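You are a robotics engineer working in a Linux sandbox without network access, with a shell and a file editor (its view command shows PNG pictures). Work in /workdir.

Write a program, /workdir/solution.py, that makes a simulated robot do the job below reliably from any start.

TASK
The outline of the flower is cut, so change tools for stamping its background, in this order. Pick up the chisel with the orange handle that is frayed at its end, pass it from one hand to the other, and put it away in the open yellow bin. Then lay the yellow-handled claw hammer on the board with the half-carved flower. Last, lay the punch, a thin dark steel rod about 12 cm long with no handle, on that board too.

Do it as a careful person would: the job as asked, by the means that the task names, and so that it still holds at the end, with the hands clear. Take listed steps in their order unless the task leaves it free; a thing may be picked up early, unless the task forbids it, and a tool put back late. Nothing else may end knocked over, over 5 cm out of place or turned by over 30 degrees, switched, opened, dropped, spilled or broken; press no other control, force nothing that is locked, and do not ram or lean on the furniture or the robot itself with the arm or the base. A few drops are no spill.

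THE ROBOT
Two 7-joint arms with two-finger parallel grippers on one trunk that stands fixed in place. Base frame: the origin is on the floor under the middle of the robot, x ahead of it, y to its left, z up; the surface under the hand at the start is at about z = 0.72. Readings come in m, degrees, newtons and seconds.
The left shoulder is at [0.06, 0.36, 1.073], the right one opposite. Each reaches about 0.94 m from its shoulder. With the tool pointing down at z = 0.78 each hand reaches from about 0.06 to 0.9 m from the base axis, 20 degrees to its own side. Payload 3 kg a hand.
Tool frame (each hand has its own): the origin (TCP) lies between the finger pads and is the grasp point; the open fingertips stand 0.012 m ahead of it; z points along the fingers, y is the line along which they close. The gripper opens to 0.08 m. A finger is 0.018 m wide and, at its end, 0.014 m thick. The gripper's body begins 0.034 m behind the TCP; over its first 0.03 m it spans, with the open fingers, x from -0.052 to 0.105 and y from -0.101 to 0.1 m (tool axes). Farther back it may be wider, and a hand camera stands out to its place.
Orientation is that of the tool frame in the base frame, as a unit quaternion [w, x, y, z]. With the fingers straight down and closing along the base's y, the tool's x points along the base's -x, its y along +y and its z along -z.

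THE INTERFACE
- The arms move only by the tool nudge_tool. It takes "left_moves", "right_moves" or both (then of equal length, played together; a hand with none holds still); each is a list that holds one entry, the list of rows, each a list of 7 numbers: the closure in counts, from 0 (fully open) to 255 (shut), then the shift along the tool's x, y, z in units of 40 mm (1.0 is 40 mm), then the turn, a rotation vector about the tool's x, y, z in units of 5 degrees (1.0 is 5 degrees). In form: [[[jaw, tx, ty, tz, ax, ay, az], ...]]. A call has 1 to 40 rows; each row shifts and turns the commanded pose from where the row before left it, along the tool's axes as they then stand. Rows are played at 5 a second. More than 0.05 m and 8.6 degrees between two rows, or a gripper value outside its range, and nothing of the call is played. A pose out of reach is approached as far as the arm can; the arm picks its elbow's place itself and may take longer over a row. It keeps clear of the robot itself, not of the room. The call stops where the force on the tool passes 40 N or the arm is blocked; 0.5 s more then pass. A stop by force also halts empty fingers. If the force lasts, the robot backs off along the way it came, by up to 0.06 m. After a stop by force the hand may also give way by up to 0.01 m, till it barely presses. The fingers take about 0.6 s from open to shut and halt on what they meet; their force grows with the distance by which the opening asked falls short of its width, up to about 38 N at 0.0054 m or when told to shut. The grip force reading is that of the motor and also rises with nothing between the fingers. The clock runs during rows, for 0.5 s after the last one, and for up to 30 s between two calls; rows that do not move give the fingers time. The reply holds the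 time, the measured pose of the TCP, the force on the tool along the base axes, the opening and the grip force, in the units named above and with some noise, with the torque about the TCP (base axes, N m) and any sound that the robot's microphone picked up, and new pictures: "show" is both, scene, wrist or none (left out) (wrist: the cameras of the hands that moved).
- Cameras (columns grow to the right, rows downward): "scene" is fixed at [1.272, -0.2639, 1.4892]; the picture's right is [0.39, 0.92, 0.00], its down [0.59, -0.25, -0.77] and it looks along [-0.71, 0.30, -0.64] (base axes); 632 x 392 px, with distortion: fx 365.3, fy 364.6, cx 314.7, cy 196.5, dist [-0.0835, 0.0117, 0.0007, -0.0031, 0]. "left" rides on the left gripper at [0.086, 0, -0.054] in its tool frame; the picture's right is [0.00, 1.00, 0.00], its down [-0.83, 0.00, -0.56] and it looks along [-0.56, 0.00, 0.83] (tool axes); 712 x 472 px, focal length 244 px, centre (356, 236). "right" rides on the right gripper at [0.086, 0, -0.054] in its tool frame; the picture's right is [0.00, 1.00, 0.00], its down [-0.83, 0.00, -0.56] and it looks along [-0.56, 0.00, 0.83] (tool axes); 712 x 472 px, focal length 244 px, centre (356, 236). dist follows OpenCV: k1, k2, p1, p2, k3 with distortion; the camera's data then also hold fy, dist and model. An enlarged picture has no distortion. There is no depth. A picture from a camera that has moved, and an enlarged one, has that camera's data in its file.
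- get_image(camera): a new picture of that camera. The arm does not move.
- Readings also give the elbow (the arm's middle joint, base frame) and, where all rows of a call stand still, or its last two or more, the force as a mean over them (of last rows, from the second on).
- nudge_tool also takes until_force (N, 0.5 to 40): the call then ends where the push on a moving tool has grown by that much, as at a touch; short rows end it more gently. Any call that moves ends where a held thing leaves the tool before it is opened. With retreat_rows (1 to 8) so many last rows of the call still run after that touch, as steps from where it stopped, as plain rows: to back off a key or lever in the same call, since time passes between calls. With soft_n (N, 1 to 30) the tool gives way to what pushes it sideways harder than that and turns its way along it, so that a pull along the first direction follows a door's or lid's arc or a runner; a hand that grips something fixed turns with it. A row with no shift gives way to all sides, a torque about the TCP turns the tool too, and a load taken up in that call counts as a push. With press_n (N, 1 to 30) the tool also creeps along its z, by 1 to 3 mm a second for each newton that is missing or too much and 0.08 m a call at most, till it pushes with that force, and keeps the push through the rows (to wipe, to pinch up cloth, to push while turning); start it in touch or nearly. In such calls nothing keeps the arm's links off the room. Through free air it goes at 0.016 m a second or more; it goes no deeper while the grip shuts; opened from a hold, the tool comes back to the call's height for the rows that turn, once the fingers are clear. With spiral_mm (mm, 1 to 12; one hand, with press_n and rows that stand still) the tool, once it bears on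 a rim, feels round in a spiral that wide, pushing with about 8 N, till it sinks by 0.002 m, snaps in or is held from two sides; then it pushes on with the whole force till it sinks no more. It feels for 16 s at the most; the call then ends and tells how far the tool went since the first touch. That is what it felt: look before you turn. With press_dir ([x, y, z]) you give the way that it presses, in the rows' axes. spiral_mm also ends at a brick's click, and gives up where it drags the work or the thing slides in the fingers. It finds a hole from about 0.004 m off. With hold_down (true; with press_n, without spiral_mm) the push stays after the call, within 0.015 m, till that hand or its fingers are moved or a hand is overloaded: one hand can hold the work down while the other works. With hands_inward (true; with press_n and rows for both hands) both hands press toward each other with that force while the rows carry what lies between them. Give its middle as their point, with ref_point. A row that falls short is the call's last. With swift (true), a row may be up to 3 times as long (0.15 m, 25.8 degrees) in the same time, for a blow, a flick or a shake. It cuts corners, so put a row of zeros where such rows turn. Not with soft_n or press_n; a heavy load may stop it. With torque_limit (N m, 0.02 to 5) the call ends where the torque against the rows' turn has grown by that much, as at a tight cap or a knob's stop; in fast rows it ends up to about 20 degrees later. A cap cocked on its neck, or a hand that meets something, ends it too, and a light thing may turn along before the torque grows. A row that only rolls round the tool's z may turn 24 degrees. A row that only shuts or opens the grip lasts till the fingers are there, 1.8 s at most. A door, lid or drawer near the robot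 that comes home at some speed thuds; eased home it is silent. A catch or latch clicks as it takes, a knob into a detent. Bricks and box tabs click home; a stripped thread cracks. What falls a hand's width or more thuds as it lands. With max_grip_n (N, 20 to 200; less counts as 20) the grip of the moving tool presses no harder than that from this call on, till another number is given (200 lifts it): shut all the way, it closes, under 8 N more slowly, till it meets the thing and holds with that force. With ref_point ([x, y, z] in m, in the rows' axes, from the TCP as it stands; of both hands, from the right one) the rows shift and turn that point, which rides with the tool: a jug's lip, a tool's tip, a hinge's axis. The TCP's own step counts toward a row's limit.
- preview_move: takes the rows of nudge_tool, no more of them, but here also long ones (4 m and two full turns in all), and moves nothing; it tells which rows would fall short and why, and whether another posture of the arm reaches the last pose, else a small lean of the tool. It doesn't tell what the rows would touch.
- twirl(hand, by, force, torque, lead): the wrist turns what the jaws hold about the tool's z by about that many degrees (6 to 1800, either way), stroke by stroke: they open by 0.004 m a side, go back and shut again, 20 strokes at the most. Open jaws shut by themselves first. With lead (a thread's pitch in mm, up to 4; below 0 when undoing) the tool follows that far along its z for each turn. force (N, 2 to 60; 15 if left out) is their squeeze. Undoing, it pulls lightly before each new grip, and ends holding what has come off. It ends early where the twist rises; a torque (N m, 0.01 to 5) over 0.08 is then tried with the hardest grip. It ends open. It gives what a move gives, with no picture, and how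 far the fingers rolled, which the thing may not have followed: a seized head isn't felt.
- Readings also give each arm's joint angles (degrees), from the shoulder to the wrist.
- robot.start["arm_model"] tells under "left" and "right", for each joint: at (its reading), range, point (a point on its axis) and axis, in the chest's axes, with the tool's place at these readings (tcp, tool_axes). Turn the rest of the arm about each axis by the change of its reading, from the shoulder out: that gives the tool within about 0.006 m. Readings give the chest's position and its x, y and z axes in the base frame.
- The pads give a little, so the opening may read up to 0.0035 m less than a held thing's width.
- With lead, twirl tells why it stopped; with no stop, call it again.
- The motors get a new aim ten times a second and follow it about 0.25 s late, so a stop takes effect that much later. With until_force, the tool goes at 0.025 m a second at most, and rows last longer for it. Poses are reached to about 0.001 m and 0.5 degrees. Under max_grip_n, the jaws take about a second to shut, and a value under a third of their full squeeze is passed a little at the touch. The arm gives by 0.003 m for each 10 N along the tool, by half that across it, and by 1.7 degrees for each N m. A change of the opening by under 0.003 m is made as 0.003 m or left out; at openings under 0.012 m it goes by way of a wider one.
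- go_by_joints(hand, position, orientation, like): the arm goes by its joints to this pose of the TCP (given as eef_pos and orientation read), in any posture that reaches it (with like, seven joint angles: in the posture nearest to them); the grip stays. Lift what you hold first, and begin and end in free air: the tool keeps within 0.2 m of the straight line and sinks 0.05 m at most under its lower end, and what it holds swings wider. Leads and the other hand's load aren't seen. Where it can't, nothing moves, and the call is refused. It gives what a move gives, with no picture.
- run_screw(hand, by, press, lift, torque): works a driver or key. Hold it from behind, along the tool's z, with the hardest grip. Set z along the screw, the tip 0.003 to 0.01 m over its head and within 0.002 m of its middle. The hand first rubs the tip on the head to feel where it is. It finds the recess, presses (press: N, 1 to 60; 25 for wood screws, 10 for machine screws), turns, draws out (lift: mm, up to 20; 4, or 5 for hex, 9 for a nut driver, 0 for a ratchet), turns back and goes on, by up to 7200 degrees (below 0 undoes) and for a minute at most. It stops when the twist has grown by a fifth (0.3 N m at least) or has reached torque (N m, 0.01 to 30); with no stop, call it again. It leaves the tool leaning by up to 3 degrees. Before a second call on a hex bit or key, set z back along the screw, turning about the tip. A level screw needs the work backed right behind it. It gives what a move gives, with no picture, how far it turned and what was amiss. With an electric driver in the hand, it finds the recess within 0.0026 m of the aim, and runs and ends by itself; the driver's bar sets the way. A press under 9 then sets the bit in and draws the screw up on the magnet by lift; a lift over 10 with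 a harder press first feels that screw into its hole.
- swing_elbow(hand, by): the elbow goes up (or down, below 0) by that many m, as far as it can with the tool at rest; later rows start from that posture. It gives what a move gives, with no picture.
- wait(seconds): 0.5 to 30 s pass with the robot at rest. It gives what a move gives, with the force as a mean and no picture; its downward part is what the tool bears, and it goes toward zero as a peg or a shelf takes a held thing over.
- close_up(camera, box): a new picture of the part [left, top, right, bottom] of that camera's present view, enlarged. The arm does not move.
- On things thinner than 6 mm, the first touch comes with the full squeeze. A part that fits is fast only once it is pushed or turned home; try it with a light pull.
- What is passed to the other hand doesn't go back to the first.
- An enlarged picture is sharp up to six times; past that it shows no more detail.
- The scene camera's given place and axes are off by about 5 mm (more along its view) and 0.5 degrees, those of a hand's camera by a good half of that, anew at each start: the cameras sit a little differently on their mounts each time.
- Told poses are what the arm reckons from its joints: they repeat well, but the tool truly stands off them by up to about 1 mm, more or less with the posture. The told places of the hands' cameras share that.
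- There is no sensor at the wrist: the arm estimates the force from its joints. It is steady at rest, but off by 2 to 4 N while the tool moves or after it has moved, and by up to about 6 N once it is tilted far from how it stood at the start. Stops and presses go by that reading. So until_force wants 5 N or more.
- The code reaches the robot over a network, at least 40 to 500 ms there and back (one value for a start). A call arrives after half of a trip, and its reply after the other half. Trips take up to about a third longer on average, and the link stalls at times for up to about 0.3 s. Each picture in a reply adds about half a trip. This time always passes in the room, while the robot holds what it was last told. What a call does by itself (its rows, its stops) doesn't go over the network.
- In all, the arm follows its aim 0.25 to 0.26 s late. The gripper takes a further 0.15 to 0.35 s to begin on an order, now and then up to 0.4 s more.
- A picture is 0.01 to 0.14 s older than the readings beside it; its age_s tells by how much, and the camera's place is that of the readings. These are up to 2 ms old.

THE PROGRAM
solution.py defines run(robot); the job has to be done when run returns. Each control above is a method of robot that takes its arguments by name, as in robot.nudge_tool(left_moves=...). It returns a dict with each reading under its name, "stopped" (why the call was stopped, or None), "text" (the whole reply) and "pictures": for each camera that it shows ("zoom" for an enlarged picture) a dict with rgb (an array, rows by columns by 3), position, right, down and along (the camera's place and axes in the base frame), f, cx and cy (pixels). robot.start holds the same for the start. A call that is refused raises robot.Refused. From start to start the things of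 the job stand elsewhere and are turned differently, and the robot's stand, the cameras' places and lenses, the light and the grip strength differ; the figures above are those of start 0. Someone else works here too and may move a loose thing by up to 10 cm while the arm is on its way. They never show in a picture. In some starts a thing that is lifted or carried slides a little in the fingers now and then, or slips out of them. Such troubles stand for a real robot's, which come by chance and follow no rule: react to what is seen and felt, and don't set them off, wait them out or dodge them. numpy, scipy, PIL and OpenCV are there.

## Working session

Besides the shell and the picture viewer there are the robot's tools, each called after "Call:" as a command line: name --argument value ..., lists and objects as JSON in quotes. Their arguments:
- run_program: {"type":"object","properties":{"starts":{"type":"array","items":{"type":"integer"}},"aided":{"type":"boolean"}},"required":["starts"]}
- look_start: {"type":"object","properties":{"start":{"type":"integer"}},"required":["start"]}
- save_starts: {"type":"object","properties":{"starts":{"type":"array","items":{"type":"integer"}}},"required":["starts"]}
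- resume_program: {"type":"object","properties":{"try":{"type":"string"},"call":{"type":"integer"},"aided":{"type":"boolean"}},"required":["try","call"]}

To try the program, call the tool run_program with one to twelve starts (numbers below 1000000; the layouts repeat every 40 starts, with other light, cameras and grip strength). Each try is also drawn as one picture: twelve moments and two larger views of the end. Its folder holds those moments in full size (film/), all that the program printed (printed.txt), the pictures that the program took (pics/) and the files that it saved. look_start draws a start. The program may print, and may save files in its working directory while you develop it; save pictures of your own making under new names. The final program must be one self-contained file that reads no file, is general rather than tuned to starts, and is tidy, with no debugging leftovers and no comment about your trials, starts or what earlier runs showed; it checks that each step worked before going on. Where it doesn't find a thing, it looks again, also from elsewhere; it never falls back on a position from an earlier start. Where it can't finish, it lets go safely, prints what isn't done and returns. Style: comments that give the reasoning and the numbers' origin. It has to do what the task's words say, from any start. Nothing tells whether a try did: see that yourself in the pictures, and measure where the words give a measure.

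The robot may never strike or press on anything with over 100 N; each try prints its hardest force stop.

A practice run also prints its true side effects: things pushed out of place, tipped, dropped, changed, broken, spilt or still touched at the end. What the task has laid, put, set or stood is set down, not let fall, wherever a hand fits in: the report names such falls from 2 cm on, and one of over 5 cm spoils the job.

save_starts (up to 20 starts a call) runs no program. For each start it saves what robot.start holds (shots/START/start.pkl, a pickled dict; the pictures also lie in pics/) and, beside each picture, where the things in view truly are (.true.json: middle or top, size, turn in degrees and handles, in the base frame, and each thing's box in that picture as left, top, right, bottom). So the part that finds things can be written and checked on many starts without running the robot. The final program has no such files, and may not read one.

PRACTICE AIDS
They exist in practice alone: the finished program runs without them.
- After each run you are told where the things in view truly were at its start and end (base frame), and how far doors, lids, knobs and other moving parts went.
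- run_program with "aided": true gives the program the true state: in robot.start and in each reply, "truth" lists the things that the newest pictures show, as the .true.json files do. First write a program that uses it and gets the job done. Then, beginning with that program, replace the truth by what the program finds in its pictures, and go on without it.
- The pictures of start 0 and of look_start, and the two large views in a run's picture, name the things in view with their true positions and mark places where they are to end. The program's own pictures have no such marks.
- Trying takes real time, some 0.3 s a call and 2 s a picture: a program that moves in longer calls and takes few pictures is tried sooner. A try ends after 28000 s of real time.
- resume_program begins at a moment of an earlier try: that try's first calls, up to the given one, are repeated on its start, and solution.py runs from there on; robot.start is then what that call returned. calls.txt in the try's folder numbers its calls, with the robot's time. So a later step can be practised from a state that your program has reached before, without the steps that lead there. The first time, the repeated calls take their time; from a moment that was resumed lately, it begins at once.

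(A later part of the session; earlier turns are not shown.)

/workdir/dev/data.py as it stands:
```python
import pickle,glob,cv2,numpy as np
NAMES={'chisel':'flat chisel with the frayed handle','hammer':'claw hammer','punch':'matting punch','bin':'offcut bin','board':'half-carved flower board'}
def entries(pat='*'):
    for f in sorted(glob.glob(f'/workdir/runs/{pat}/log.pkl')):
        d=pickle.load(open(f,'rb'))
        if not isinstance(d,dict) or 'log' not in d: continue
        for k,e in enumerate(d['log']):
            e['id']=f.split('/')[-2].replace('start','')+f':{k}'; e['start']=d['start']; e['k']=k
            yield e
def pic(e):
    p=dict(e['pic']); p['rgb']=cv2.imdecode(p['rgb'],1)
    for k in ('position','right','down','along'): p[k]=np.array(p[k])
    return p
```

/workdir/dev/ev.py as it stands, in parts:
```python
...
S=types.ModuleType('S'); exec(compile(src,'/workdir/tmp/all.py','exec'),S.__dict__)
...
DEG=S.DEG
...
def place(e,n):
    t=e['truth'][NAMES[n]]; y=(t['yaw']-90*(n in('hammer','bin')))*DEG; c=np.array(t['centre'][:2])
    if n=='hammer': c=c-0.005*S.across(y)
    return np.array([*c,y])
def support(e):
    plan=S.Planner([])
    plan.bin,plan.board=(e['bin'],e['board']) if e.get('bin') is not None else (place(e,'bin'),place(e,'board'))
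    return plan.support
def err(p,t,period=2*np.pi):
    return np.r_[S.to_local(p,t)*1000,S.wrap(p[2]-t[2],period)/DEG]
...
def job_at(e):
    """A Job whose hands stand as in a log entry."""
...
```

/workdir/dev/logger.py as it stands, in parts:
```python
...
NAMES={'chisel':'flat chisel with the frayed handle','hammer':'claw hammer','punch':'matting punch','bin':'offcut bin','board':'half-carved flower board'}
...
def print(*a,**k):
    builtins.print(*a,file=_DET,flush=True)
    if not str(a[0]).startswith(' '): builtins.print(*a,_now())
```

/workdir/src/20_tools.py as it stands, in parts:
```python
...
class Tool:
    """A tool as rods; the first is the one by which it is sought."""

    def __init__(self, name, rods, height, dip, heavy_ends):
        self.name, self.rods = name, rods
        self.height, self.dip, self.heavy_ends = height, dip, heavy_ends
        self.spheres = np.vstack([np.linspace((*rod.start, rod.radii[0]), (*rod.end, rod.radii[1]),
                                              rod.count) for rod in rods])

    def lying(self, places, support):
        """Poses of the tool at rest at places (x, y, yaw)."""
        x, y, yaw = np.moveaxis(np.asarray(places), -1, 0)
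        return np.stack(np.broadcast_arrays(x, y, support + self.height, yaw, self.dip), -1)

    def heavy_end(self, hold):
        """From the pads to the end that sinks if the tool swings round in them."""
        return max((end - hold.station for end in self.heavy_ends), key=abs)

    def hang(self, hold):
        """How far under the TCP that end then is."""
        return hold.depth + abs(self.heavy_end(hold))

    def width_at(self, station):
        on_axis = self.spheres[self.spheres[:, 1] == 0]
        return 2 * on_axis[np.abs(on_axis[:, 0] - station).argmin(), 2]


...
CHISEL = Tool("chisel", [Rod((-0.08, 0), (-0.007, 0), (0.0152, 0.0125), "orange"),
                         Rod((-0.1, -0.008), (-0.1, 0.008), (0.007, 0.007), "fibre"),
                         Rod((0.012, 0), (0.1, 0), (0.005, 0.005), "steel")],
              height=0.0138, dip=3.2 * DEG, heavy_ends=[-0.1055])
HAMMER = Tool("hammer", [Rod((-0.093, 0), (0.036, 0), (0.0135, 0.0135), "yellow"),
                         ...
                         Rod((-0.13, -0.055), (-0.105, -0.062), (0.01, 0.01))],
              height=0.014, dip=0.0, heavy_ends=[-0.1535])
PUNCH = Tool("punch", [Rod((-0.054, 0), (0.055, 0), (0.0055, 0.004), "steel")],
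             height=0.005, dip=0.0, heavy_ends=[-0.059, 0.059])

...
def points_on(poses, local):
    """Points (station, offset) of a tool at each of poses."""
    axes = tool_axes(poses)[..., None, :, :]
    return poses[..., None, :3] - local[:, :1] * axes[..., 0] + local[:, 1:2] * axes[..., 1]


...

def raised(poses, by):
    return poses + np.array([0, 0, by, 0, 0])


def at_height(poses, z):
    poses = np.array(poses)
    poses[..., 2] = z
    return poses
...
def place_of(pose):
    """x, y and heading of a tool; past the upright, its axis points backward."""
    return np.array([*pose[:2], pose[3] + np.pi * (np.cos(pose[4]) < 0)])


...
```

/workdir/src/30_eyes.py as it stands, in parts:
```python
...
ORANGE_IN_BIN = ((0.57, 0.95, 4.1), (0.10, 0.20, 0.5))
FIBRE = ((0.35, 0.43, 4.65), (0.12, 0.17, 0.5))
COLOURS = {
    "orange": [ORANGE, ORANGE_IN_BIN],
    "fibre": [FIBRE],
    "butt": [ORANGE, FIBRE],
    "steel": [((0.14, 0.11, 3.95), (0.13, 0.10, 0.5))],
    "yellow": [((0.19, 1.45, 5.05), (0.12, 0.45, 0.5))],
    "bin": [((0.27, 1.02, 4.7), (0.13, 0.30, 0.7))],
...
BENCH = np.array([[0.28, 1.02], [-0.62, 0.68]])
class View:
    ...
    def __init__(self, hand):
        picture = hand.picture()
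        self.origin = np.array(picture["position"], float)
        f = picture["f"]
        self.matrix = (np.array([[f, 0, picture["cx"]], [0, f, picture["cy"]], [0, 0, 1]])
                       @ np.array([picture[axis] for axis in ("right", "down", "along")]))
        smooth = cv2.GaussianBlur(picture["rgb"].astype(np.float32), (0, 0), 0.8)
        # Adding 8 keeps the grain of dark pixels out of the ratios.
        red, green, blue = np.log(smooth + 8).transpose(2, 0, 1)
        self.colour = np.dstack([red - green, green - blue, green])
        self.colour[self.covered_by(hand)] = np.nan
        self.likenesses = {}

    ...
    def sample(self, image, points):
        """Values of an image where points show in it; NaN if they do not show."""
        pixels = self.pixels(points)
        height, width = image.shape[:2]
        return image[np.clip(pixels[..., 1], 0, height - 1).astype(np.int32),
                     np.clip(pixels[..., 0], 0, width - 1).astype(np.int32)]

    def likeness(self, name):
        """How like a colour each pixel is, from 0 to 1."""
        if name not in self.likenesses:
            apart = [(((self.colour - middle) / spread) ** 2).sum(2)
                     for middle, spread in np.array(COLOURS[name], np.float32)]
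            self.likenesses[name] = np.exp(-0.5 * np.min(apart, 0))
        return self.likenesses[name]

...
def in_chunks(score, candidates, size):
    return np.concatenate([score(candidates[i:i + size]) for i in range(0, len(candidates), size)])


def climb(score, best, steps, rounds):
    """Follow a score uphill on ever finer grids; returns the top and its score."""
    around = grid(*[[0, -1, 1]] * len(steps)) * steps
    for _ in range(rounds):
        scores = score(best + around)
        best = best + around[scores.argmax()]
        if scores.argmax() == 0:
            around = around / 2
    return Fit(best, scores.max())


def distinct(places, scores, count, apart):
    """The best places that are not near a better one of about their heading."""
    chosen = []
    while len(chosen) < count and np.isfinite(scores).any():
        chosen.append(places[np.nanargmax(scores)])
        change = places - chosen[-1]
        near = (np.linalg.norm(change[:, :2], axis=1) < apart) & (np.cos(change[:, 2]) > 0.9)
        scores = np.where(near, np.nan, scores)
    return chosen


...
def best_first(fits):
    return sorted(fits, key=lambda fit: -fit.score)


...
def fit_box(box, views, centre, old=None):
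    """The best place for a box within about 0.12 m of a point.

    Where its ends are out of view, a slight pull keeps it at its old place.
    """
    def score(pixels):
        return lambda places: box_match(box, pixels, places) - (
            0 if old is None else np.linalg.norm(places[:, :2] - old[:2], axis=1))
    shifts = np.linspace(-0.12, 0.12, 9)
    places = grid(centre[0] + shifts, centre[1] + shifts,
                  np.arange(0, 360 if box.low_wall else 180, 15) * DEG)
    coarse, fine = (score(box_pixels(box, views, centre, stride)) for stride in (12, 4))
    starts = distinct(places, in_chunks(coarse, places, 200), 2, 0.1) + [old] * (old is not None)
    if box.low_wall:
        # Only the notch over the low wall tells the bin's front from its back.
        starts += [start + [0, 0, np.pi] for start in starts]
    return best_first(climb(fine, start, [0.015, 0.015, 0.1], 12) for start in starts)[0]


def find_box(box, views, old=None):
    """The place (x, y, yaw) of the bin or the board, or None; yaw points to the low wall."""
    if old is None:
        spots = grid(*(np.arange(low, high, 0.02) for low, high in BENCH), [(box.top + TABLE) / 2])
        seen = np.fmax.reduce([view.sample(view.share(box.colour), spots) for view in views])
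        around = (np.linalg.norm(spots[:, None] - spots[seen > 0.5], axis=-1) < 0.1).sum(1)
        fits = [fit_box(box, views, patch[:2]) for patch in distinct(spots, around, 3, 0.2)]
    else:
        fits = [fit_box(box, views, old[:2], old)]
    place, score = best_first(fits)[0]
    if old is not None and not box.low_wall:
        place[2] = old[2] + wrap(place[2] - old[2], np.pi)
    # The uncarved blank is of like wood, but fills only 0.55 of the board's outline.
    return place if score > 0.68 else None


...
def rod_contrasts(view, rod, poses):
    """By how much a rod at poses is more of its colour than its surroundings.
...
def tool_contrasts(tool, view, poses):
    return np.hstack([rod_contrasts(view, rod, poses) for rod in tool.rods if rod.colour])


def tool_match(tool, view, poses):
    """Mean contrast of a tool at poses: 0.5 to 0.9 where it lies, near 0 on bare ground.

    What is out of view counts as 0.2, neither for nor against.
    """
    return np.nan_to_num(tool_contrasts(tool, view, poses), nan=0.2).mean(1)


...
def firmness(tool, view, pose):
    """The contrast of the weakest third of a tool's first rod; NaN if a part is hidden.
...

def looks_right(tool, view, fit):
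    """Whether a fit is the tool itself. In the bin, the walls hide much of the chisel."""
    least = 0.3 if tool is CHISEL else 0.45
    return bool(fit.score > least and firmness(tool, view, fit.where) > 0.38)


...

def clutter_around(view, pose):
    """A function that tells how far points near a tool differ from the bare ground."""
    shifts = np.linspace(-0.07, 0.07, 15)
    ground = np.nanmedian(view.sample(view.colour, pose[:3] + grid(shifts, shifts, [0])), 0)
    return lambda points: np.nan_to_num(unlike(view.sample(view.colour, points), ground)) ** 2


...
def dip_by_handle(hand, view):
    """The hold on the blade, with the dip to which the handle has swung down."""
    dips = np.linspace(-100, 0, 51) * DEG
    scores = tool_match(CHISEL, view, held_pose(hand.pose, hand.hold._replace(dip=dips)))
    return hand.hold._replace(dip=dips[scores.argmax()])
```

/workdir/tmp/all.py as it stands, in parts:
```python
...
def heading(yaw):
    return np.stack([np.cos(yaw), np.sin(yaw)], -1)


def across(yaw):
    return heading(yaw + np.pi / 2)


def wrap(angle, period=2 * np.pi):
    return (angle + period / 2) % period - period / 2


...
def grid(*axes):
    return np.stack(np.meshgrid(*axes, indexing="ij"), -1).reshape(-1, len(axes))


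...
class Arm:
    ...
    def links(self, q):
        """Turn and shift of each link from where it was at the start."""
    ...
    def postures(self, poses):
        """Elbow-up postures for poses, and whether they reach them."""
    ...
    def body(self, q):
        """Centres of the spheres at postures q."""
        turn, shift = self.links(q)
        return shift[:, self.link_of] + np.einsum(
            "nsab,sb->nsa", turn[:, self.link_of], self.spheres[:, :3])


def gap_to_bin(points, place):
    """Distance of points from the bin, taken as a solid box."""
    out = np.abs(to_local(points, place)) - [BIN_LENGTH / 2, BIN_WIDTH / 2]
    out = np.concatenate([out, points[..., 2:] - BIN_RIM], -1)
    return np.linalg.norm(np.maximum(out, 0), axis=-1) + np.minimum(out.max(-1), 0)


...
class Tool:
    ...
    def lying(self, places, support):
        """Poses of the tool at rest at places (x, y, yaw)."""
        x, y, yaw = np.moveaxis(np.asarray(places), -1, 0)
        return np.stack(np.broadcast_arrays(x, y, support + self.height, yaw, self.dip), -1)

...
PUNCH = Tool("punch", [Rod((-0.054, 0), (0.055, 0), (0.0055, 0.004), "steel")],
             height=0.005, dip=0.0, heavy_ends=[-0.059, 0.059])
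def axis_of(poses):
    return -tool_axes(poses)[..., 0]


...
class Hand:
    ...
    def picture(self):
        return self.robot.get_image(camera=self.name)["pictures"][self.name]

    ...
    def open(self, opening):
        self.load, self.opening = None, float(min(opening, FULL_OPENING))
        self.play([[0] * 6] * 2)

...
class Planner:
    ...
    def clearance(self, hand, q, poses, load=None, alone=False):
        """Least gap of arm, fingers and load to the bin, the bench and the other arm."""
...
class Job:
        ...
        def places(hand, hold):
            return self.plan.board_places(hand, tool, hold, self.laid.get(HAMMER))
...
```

```bash
cd /workdir && cat > tmp/t.py <<'E'
import sys; sys.path.insert(0,'/workdir/dev')
from ev import *
E=list(entries('021_start67'))
e=E[-1]; job=job_at(e); h=job.hands[0]; b=place(e,'bin'); job.plan.bin=b
pose=S.PUNCH.lying(place(e,'punch'),S.TABLE)
st,yaw,p,side=S.grid([-0.054,-0.03,0,0.03,0.054],np.arange(-200,201,5)*DEG,np.arange(-30,46,3)*DEG,[-1,1]).T
P=np.column_stack([pose[:3]+st[:,None]*S.axis_of(pose)+[0,0,0.018],yaw,p])
P[:,:2]-=(side*0.05)[:,None]*S.across(yaw)+(S.TIP*np.sin(p))[:,None]*-S.heading(yaw)
q,r=h.arm.postures(P); g=np.where(r,job.plan.clearance(h,q,P,None,True),-1)
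for i in np.argsort(-g)[:15]: print(st[i],round(yaw[i]/DEG),round(p[i]/DEG),side[i],'gap %.3f'%g[i],np.round(np.degrees(q[i])))
from scipy.optimize import minimize
A=h.arm
def fk(q):
    t,s=A.links(q[None]); R=t[0,6]@A.tool; return s[0,6]+t[0,6]@A.tcp, R
def gaps(q):
    c=A.body(q[None])[0]; r=A.spheres[:,3]
    return np.r_[S.gap_to_bin(c,b)-r, c[:,2]-r-S.TABLE]
rng=np.random.default_rng(0)
for st in (-0.054,0.054):
    tgt=pose[:3]+st*S.axis_of(pose)+[0,0,0.005]; res=[]
    for it in range(40):
        sd=rng.choice([-1,1]); tip=lambda q,s:(lambda p,R:p+R@[0,s*0.05,0.012])(*fk(q))
        q0=np.radians([rng.uniform(-10,20),75,rng.uniform(-60,60),30,rng.uniform(-60,60),60,rng.uniform(-200,110)])
        cons=[dict(type='eq',fun=lambda x:tip(x[:7],sd)-tgt),dict(type='ineq',fun=lambda x:np.r_[gaps(x[:7])-x[7],tip(x[:7],-sd)[2]-0.724])]
        r=minimize(lambda x:-x[7],np.r_[q0,0],method='SLSQP',constraints=cons,bounds=[*(A.limits+[0.07,-0.07]),(-1,1)],options=dict(maxiter=60))
        if np.linalg.norm(tip(r.x[:7],sd)-tgt)<0.001: res.append((gaps(r.x[:7]).min(),r.x[:7]))
    res.sort(key=lambda r:-r[0])
    for g,q in res[:3]:
        R=fk(q)[1]; print(st,'%.3f'%g,np.round(np.degrees(q)),'z',R[:,2],'y',R[:,1],'x',R[:,0])
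E
python3 tmp/t.py
```

```text
-0.03 -40 -21 1.0 gap 0.017 [  1.  88.  12.  27.   2.  48. -41.]
-0.054 -40 -24 1.0 gap 0.016 [ -2.  85.  12.  35.   6.  42. -46.]
-0.03 -45 -21 1.0 gap 0.014 [  0.  88.  13.  27.   3.  50. -47.]
-0.054 -35 -24 1.0 gap 0.012 [ -1.  85.  11.  35.   5.  41. -40.]
-0.03 -40 -24 1.0 gap 0.012 [ -0.  82.  12.  41.   6.  39. -44.]
-0.054 -45 -24 1.0 gap 0.011 [ -2.  85.  13.  34.   7.  45. -52.]
-0.054 -40 -27 1.0 gap 0.010 [ -3.  81.  14.  43.   7.  36. -49.]
-0.03 -45 -24 1.0 gap 0.009 [ -1.  82.  13.  40.   7.  41. -51.]
0.0 -45 -21 1.0 gap 0.009 [  2.  83.  10.  37.   5.  45. -46.]
-0.03 -35 -24 1.0 gap 0.009 [  1.  82.  10.  40.   5.  38. -38.]
-0.054 -30 -24 1.0 gap 0.008 [  1.  87.   9.  32.   4.  41. -33.]
0.0 -45 -24 1.0 gap 0.008 [  1.  80.  13.  44.   7.  39. -49.]
0.0 -50 -21 1.0 gap 0.006 [  2.  83.  11.  36.   6.  47. -52.]
-0.054 -50 -24 1.0 gap 0.006 [ -3.  88.  14.  29.   7.  49. -58.]
0.054 -50 -18 1.0 gap 0.006 [  7.  87.   9.  29.   4.  51. -46.]
-0.054 0.022 [ -12.   95.   50.   28.  -19.   42. -205.] z [ 0.4  -0.48 -0.78] y [-0.32 -0.87  0.37] x [ 0.86 -0.1   0.51]
-0.054 0.022 [ -12.   95.   50.   28.  -19.   42. -205.] z [ 0.4  -0.48 -0.78] y [-0.32 -0.87  0.37] x [ 0.86 -0.1   0.51]
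-0.054 0.022 [ -12.   95.   50.   28.  -19.   42. -205.] z [ 0.4  -0.48 -0.78] y [-0.32 -0.87  0.37] x [ 0.86 -0.1   0.51]
0.054 0.015 [  22.   95.  -56.   27.  100.   53. -205.] z [ 0.37 -0.49 -0.79] y [-0.17 -0.87  0.46] x [0.91 0.04 0.41]
0.054 0.015 [   1.   91.   35.   27.  -25.   49. -205.] z [ 0.26 -0.26 -0.93] y [-0.58 -0.81  0.06] x [ 0.77 -0.52  0.36]
0.054 0.015 [   1.   91.   33.   27.  -22.   48. -205.] z [ 0.26 -0.27 -0.93] y [-0.57 -0.82  0.07] x [ 0.78 -0.51  0.37]
```

```bash
cd /workdir && rm -rf tmp/src_v2 && cp -r src tmp/src_v2 && python3 - <<'E'
def sub(p,*pairs):
    s=open(p).read()
    for a,b in zip(pairs[::2],pairs[1::2]):
        assert s.count(a)==1,(p,s.count(a),a)
        s=s.replace(a,b)
    open(p,'w').write(s)
def cut(p,a,b,new):
    s=open(p).read(); i=s.index(a); j=s.index(b,i) if b else len(s)
    open(p,'w').write(s[:i]+new+s[j:])

# ---------------- tools
sub('src/20_tools.py',
'''    """A tool as rods; the first is the one by which it is sought."""

    def __init__(self, name, rods, height, dip, heavy_ends):
        self.name, self.rods = name, rods
        self.height, self.dip, self.heavy_ends = height, dip, heavy_ends
''','''    """A tool as rods; the first is the one by which it is sought.

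    It lies with its axis at height and dip, and balances at the station balance.
    """

    def __init__(self, name, rods, height, dip, balance, heavy_ends):
        self.name, self.rods, self.height, self.dip = name, rods, height, dip
        self.balance, self.heavy_ends = balance, heavy_ends
''',
'''(0.005, 0.005), "steel")],
              height=0.0138, dip=3.2 * DEG, heavy_ends''','''(0.005, 0.005), "blade")],
              height=0.0138, dip=3.2 * DEG, balance=-0.04, heavy_ends''',
'height=0.014, dip=0.0, heavy','height=0.014, dip=0.0, balance=-0.08, heavy',
'height=0.005, dip=0.0, heavy','height=0.005, dip=0.0, balance=0.0, heavy',
'''def raised(poses, by):
    return poses + np.array([0, 0, by, 0, 0])
''','''def raised(poses, by):
    return poses + np.array([0, 0, by, 0, 0])


def shifted(poses, xy):
    return poses + np.asarray(xy) @ np.eye(2, 5)
''')

# ---------------- eyes
p='src/30_eyes.py'
sub(p,
'''FIBRE = ((0.35, 0.43, 4.65), (0.12, 0.17, 0.5))
''','''FIBRE = ((0.35, 0.43, 4.65), (0.12, 0.17, 0.5))
STEEL = ((0.14, 0.11, 3.95), (0.13, 0.10, 0.5))
STEEL_IN_BIN = ((0.30, 0.60, 3.55), (0.13, 0.30, 0.35))
''',
'''    "steel": [((0.14, 0.11, 3.95), (0.13, 0.10, 0.5))],
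''','''    "steel": [STEEL],
    "blade": [STEEL, STEEL_IN_BIN],
''',
'''        self.origin = np.array(picture["position"], float)
''','''        self.hand, self.origin = hand, np.array(picture["position"], float)
''',
'''    around = grid(*[[0, -1, 1]] * len(steps)) * steps
''','''    around = grid(*[[0, -step, step] if step else [0] for step in steps])
''',
'''    """The best places that are not near a better one of about their heading."""
    chosen = []
    while len(chosen) < count and np.isfinite(scores).any():
        chosen.append(places[np.nanargmax(scores)])
        change = places - chosen[-1]
''','''    """Indices of the best places that are not near a better one of about their heading."""
    chosen = []
    while len(chosen) < count and np.isfinite(scores).any():
        chosen.append(np.nanargmax(scores))
        change = places - places[chosen[-1]]
''',
'''    starts = distinct(places, in_chunks(coarse, places, 200), 2, 0.1) + [old] * (old is not None)
''','''    starts = list(places[distinct(places, in_chunks(coarse, places, 200), 2, 0.1)])
    if old is not None:
        starts.append(old)
''',
'for patch in distinct(spots, around, 3, 0.2)]','for patch in spots[distinct(spots, around, 3, 0.2)]]',
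'''def tool_match(tool, view, poses):''','''def tool_match(tool, views, poses):''',
'''    return np.nan_to_num(tool_contrasts(tool, view, poses), nan=0.2).mean(1)
''','''    return np.mean([np.nan_to_num(tool_contrasts(tool, view, poses), nan=0.2).mean(1)
                    for view in views], 0)
''',
'scores = tool_match(CHISEL, view, held','scores = tool_match(CHISEL, [view], held',
'dips = np.linspace(-100, 0, 51) * DEG','dips = np.linspace(-100, 20, 61) * DEG')
cut(p,'def looks_right(','def clutter_around(','''def looks_right(tool, views, fit):
    """Whether a fit is the tool itself. In the bin, the walls hide much of the chisel."""
    least = 0.3 if tool is CHISEL else 0.45
    firmest = np.fmax.reduce([firmness(tool, view, fit.where) for view in views])
    return bool(fit.score > least and firmest > 0.38)


def refine(tool, views, pose, free=False):
    """The best fit near a pose; height and dip stay as they are unless free.

    Only a rod's ends tell how far it is along its axis, and only from near by,
    so that direction is tried out all along.
    """
    def score(poses):
        return tool_match(tool, views, poses)
    steps = np.array([0.004, 0.004, 0.006 * free, 0.04, 0.08 * free])
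    pose = climb(score, pose, steps, 8).where
    along = np.array([*axis_of(pose) * [1, 1, free], 0, 0])
    slid = pose + np.arange(-0.1, 0.1, 0.002)[:, None] * along
    return climb(score, slid[score(slid).argmax()], steps / 2, 10)


def fit_tool(tool, views, pose, support):
    """The best fit near a pose: lying flat, unless two views show that it does not.

    They tell heights to 0.005 m, so an end has to be off by twice that. A tool
    does not float either: it is at most the hammer's 0.035 m over the ground.
    """
    flat = refine(tool, views, tool.lying(place_of(pose), support(pose[:2])))
    if len(views) == 1:
        return flat
    free = refine(tool, views, pose, free=True)
    ends = np.array([[tool.spheres[:, 0].min(), 0], [tool.spheres[:, 0].max(), 0]])
    points = points_on(free.where, ends)
    off = points[:, 2] - points_on(flat.where, ends)[:, 2]
    rests = -0.01 < (points[:, 2] - support(points)).min() < 0.035 + tool.height
    return free if rests and np.abs(off).max() > 0.01 and free.score > flat.score + 0.03 else flat


def confirm(tool, view, pose):
    """The exact pose of a tool that should be at pose, or None if it is not.

    From close by much of it is out of view; a third of it has to show.
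    """
    seen = refine(tool, [view], pose).where
    contrasts = tool_contrasts(tool, view, seen[None])
    shown = np.isfinite(contrasts)
    near = np.linalg.norm(seen[:2] - pose[:2]) < 0.02 and abs(wrap(seen[3] - pose[3])) < 8 * DEG
    return seen if near and shown.mean() > 1 / 3 and contrasts[shown].mean() > 0.42 else None


def guesses(tool, views, support, lean):
    """Poses of a tool with its first end on the ground and its axis raised by lean.

    Every heading is tried through the spots that stand out most in the colour
    of its first rod.
    """
    key = tool.rods[0]
    middle = (key.start[0] + key.end[0]) / 2
    height = tool.height + (middle - tool.spheres[:, 0].min()) * np.sin(lean)
    spots = grid(*(np.arange(max(low, at - 0.45), min(high, at + 0.45), min(key.radii[1], 0.006))
                   for at, (low, high) in zip(views[0].origin, BENCH)))
    points = np.column_stack([spots, support(spots) + height])
    ring = 2 * key.radii[0] * np.column_stack([heading(np.arange(8) * 45 * DEG), np.zeros(8)])
    stands_out = sum(np.nan_to_num(
        view.sample(view.likeness(key.colour), points)
        - view.sample(view.likeness(key.colour), points[:, None] + ring).mean(1)) for view in views)
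    points = points[np.argsort(-stands_out)[:250 if lean else 1000]]
    angles = grid(np.arange(0, 360, 6) * DEG, [tool.dip - lean])
    poses = np.hstack([np.repeat(points, len(angles), 0), np.tile(angles, (len(points), 1))])
    poses[:, :3] -= middle * axis_of(poses)
    return poses


def tool_fits(tool, views, support):
    """Poses at which a tool may be, the best first.

    The chisel is carried upright, so after a slip it may well lean on something.
    """
    leans = [0, 20, 40, 58, 75] if tool is CHISEL and len(views) > 1 else [0]
    poses = np.vstack([guesses(tool, views, support, lean * DEG) for lean in leans])
    scores = in_chunks(lambda some: tool_match(tool, views, some), poses, 4000)
    return best_first(fit_tool(tool, views, pose, support)
                      for pose in poses[distinct(poses[:, [0, 1, 3]], scores, 10, 0.06)])


''')
E
cat > tmp/t.py <<'E'
import sys; sys.path.insert(0,'/workdir/dev')
from ev import *
# single-view scores of the chisel lying in the bin, with and without the in-bin blade colour
for e in entries('02[01]_*'):
    if not e['why'].startswith('__init__<view<search') and 'search' not in e['why']: continue
    if NAMES['chisel'] not in e['seen'] or e['bin'] is None: continue
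    t=e['truth'][NAMES['chisel']]; pl=place(e,'chisel')
    inb=S.gap_to_bin(np.array(t['centre']),e['bin'])<0
    if np.linalg.norm(pic(e)['position'][:2]-pl[:2])>0.15: continue
    out=[]
    for blade in ([S.STEEL],[S.STEEL,S.STEEL_IN_BIN]):
        S.COLOURS['blade']=blade; v=view(e)
        f=S.fit_tool(S.CHISEL,[v],S.CHISEL.lying(pl,0.72),support(e))
        out.append('%.2f %s'%(f.score,np.array([np.nanmean(S.rod_contrasts(v,r,f.where[None])) for r in S.CHISEL.rods])))
    print(e['id'],inb,t['tilt'],*out,err(S.place_of(f.where),pl))
E
python3 tmp/t.py
```

```text
021_101:4 False 8 0.80 [0.89 0.76 0.75] 0.80 [0.89 0.76 0.74] [4.35 0.76 0.43]
021_101:10 True 6 0.42 [0.8  0.46 0.05] 0.68 [0.77 0.53 0.67] [ 0.47 -0.58  0.71]
021_63:4 False 8 0.78 [0.84 0.65 0.8 ] 0.78 [0.82 0.68 0.8 ] [-0.04 -1.64  0.79]
021_63:10 True 157 0.49 [0.85 0.67 0.06] 0.70 [0.82 0.67 0.6 ] [ 1.72  1.3  -0.68]
021_64:4 False 8 0.77 [0.89 0.68 0.71] 0.77 [0.89 0.68 0.71] [-4.14 -1.9  -0.34]
021_64:10 True 173 0.37 [0.6  0.66 0.01] 0.63 [0.58 0.66 0.65] [-10.08   1.02   0.11]
021_65:4 False 8 0.79 [0.93 0.82 0.66] 0.79 [0.93 0.82 0.65] [ 1.38 -2.27  0.85]
021_65:10 True 162 0.40 [0.66 0.67 0.02] 0.64 [0.67 0.62 0.64] [-4.94  1.55 -0.64]
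021_66:4 False 13 0.79 [0.9  0.79 0.68] 0.78 [0.91 0.78 0.67] [2.09 0.29 0.07]
021_66:10 True 158 0.52 [0.83 0.74 0.11] 0.70 [0.83 0.74 0.56] [-0.81  0.58 -0.49]
021_67:4 False 8 0.77 [0.87 0.68 0.74] 0.78 [0.84 0.74 0.74] [-0.4  -4.25  0.57]
021_67:10 True 170 0.43 [0.76 0.54 0.07] 0.68 [0.77 0.53 0.67] [-1.15  0.43  0.84]
021_68:4 False 8 0.78 [0.84 0.78 0.72] 0.78 [0.88 0.72 0.73] [-6.22 -1.63  0.66]
021_68:10 True 165 0.51 [0.84 0.73 0.1 ] 0.75 [0.82 0.74 0.68] [ 1.47  2.67 -0.07]
021_69:4 False 8 0.82 [0.88 0.82 0.77] 0.82 [0.88 0.82 0.76] [-3.21 -2.04  0.61]
021_69:10 True 159 0.50 [0.84 0.74 0.05] 0.71 [0.84 0.74 0.57] [-2.89 -4.33  0.14]
021_70:4 False 8 0.68 [0.84 0.77 0.48] 0.70 [0.84 0.77 0.53] [-2.92 -1.45  0.47]
021_70:10 True 172 0.46 [0.8  0.67 0.04] 0.72 [0.78 0.67 0.69] [-1.55  1.53 -0.79]
021_74:4 False 14 0.79 [0.89 0.76 0.72] 0.79 [0.89 0.76 0.72] [-2.91 -0.9  -0.39]
021_74:10 True 159 0.49 [0.85 0.73 0.03] 0.71 [0.86 0.57 0.64] [0.07 3.93 0.04]
021_76:4 False 14 0.80 [0.88 0.69 0.78] 0.79 [0.87 0.68 0.77] [-2.42 -3.92 -0.04]
021_76:10 True 171 0.50 [0.8  0.62 0.16] 0.70 [0.79 0.66 0.64] [-0.57 -0.05  0.02]
021_79:4 False 8 0.75 [0.84 0.84 0.61] 0.75 [0.84 0.84 0.62] [-3.76 -4.14  0.53]
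021_79:10 True 164 0.52 [0.79 0.63 0.2 ] 0.69 [0.8  0.63 0.62] [-0.66  0.35  0.32]
```

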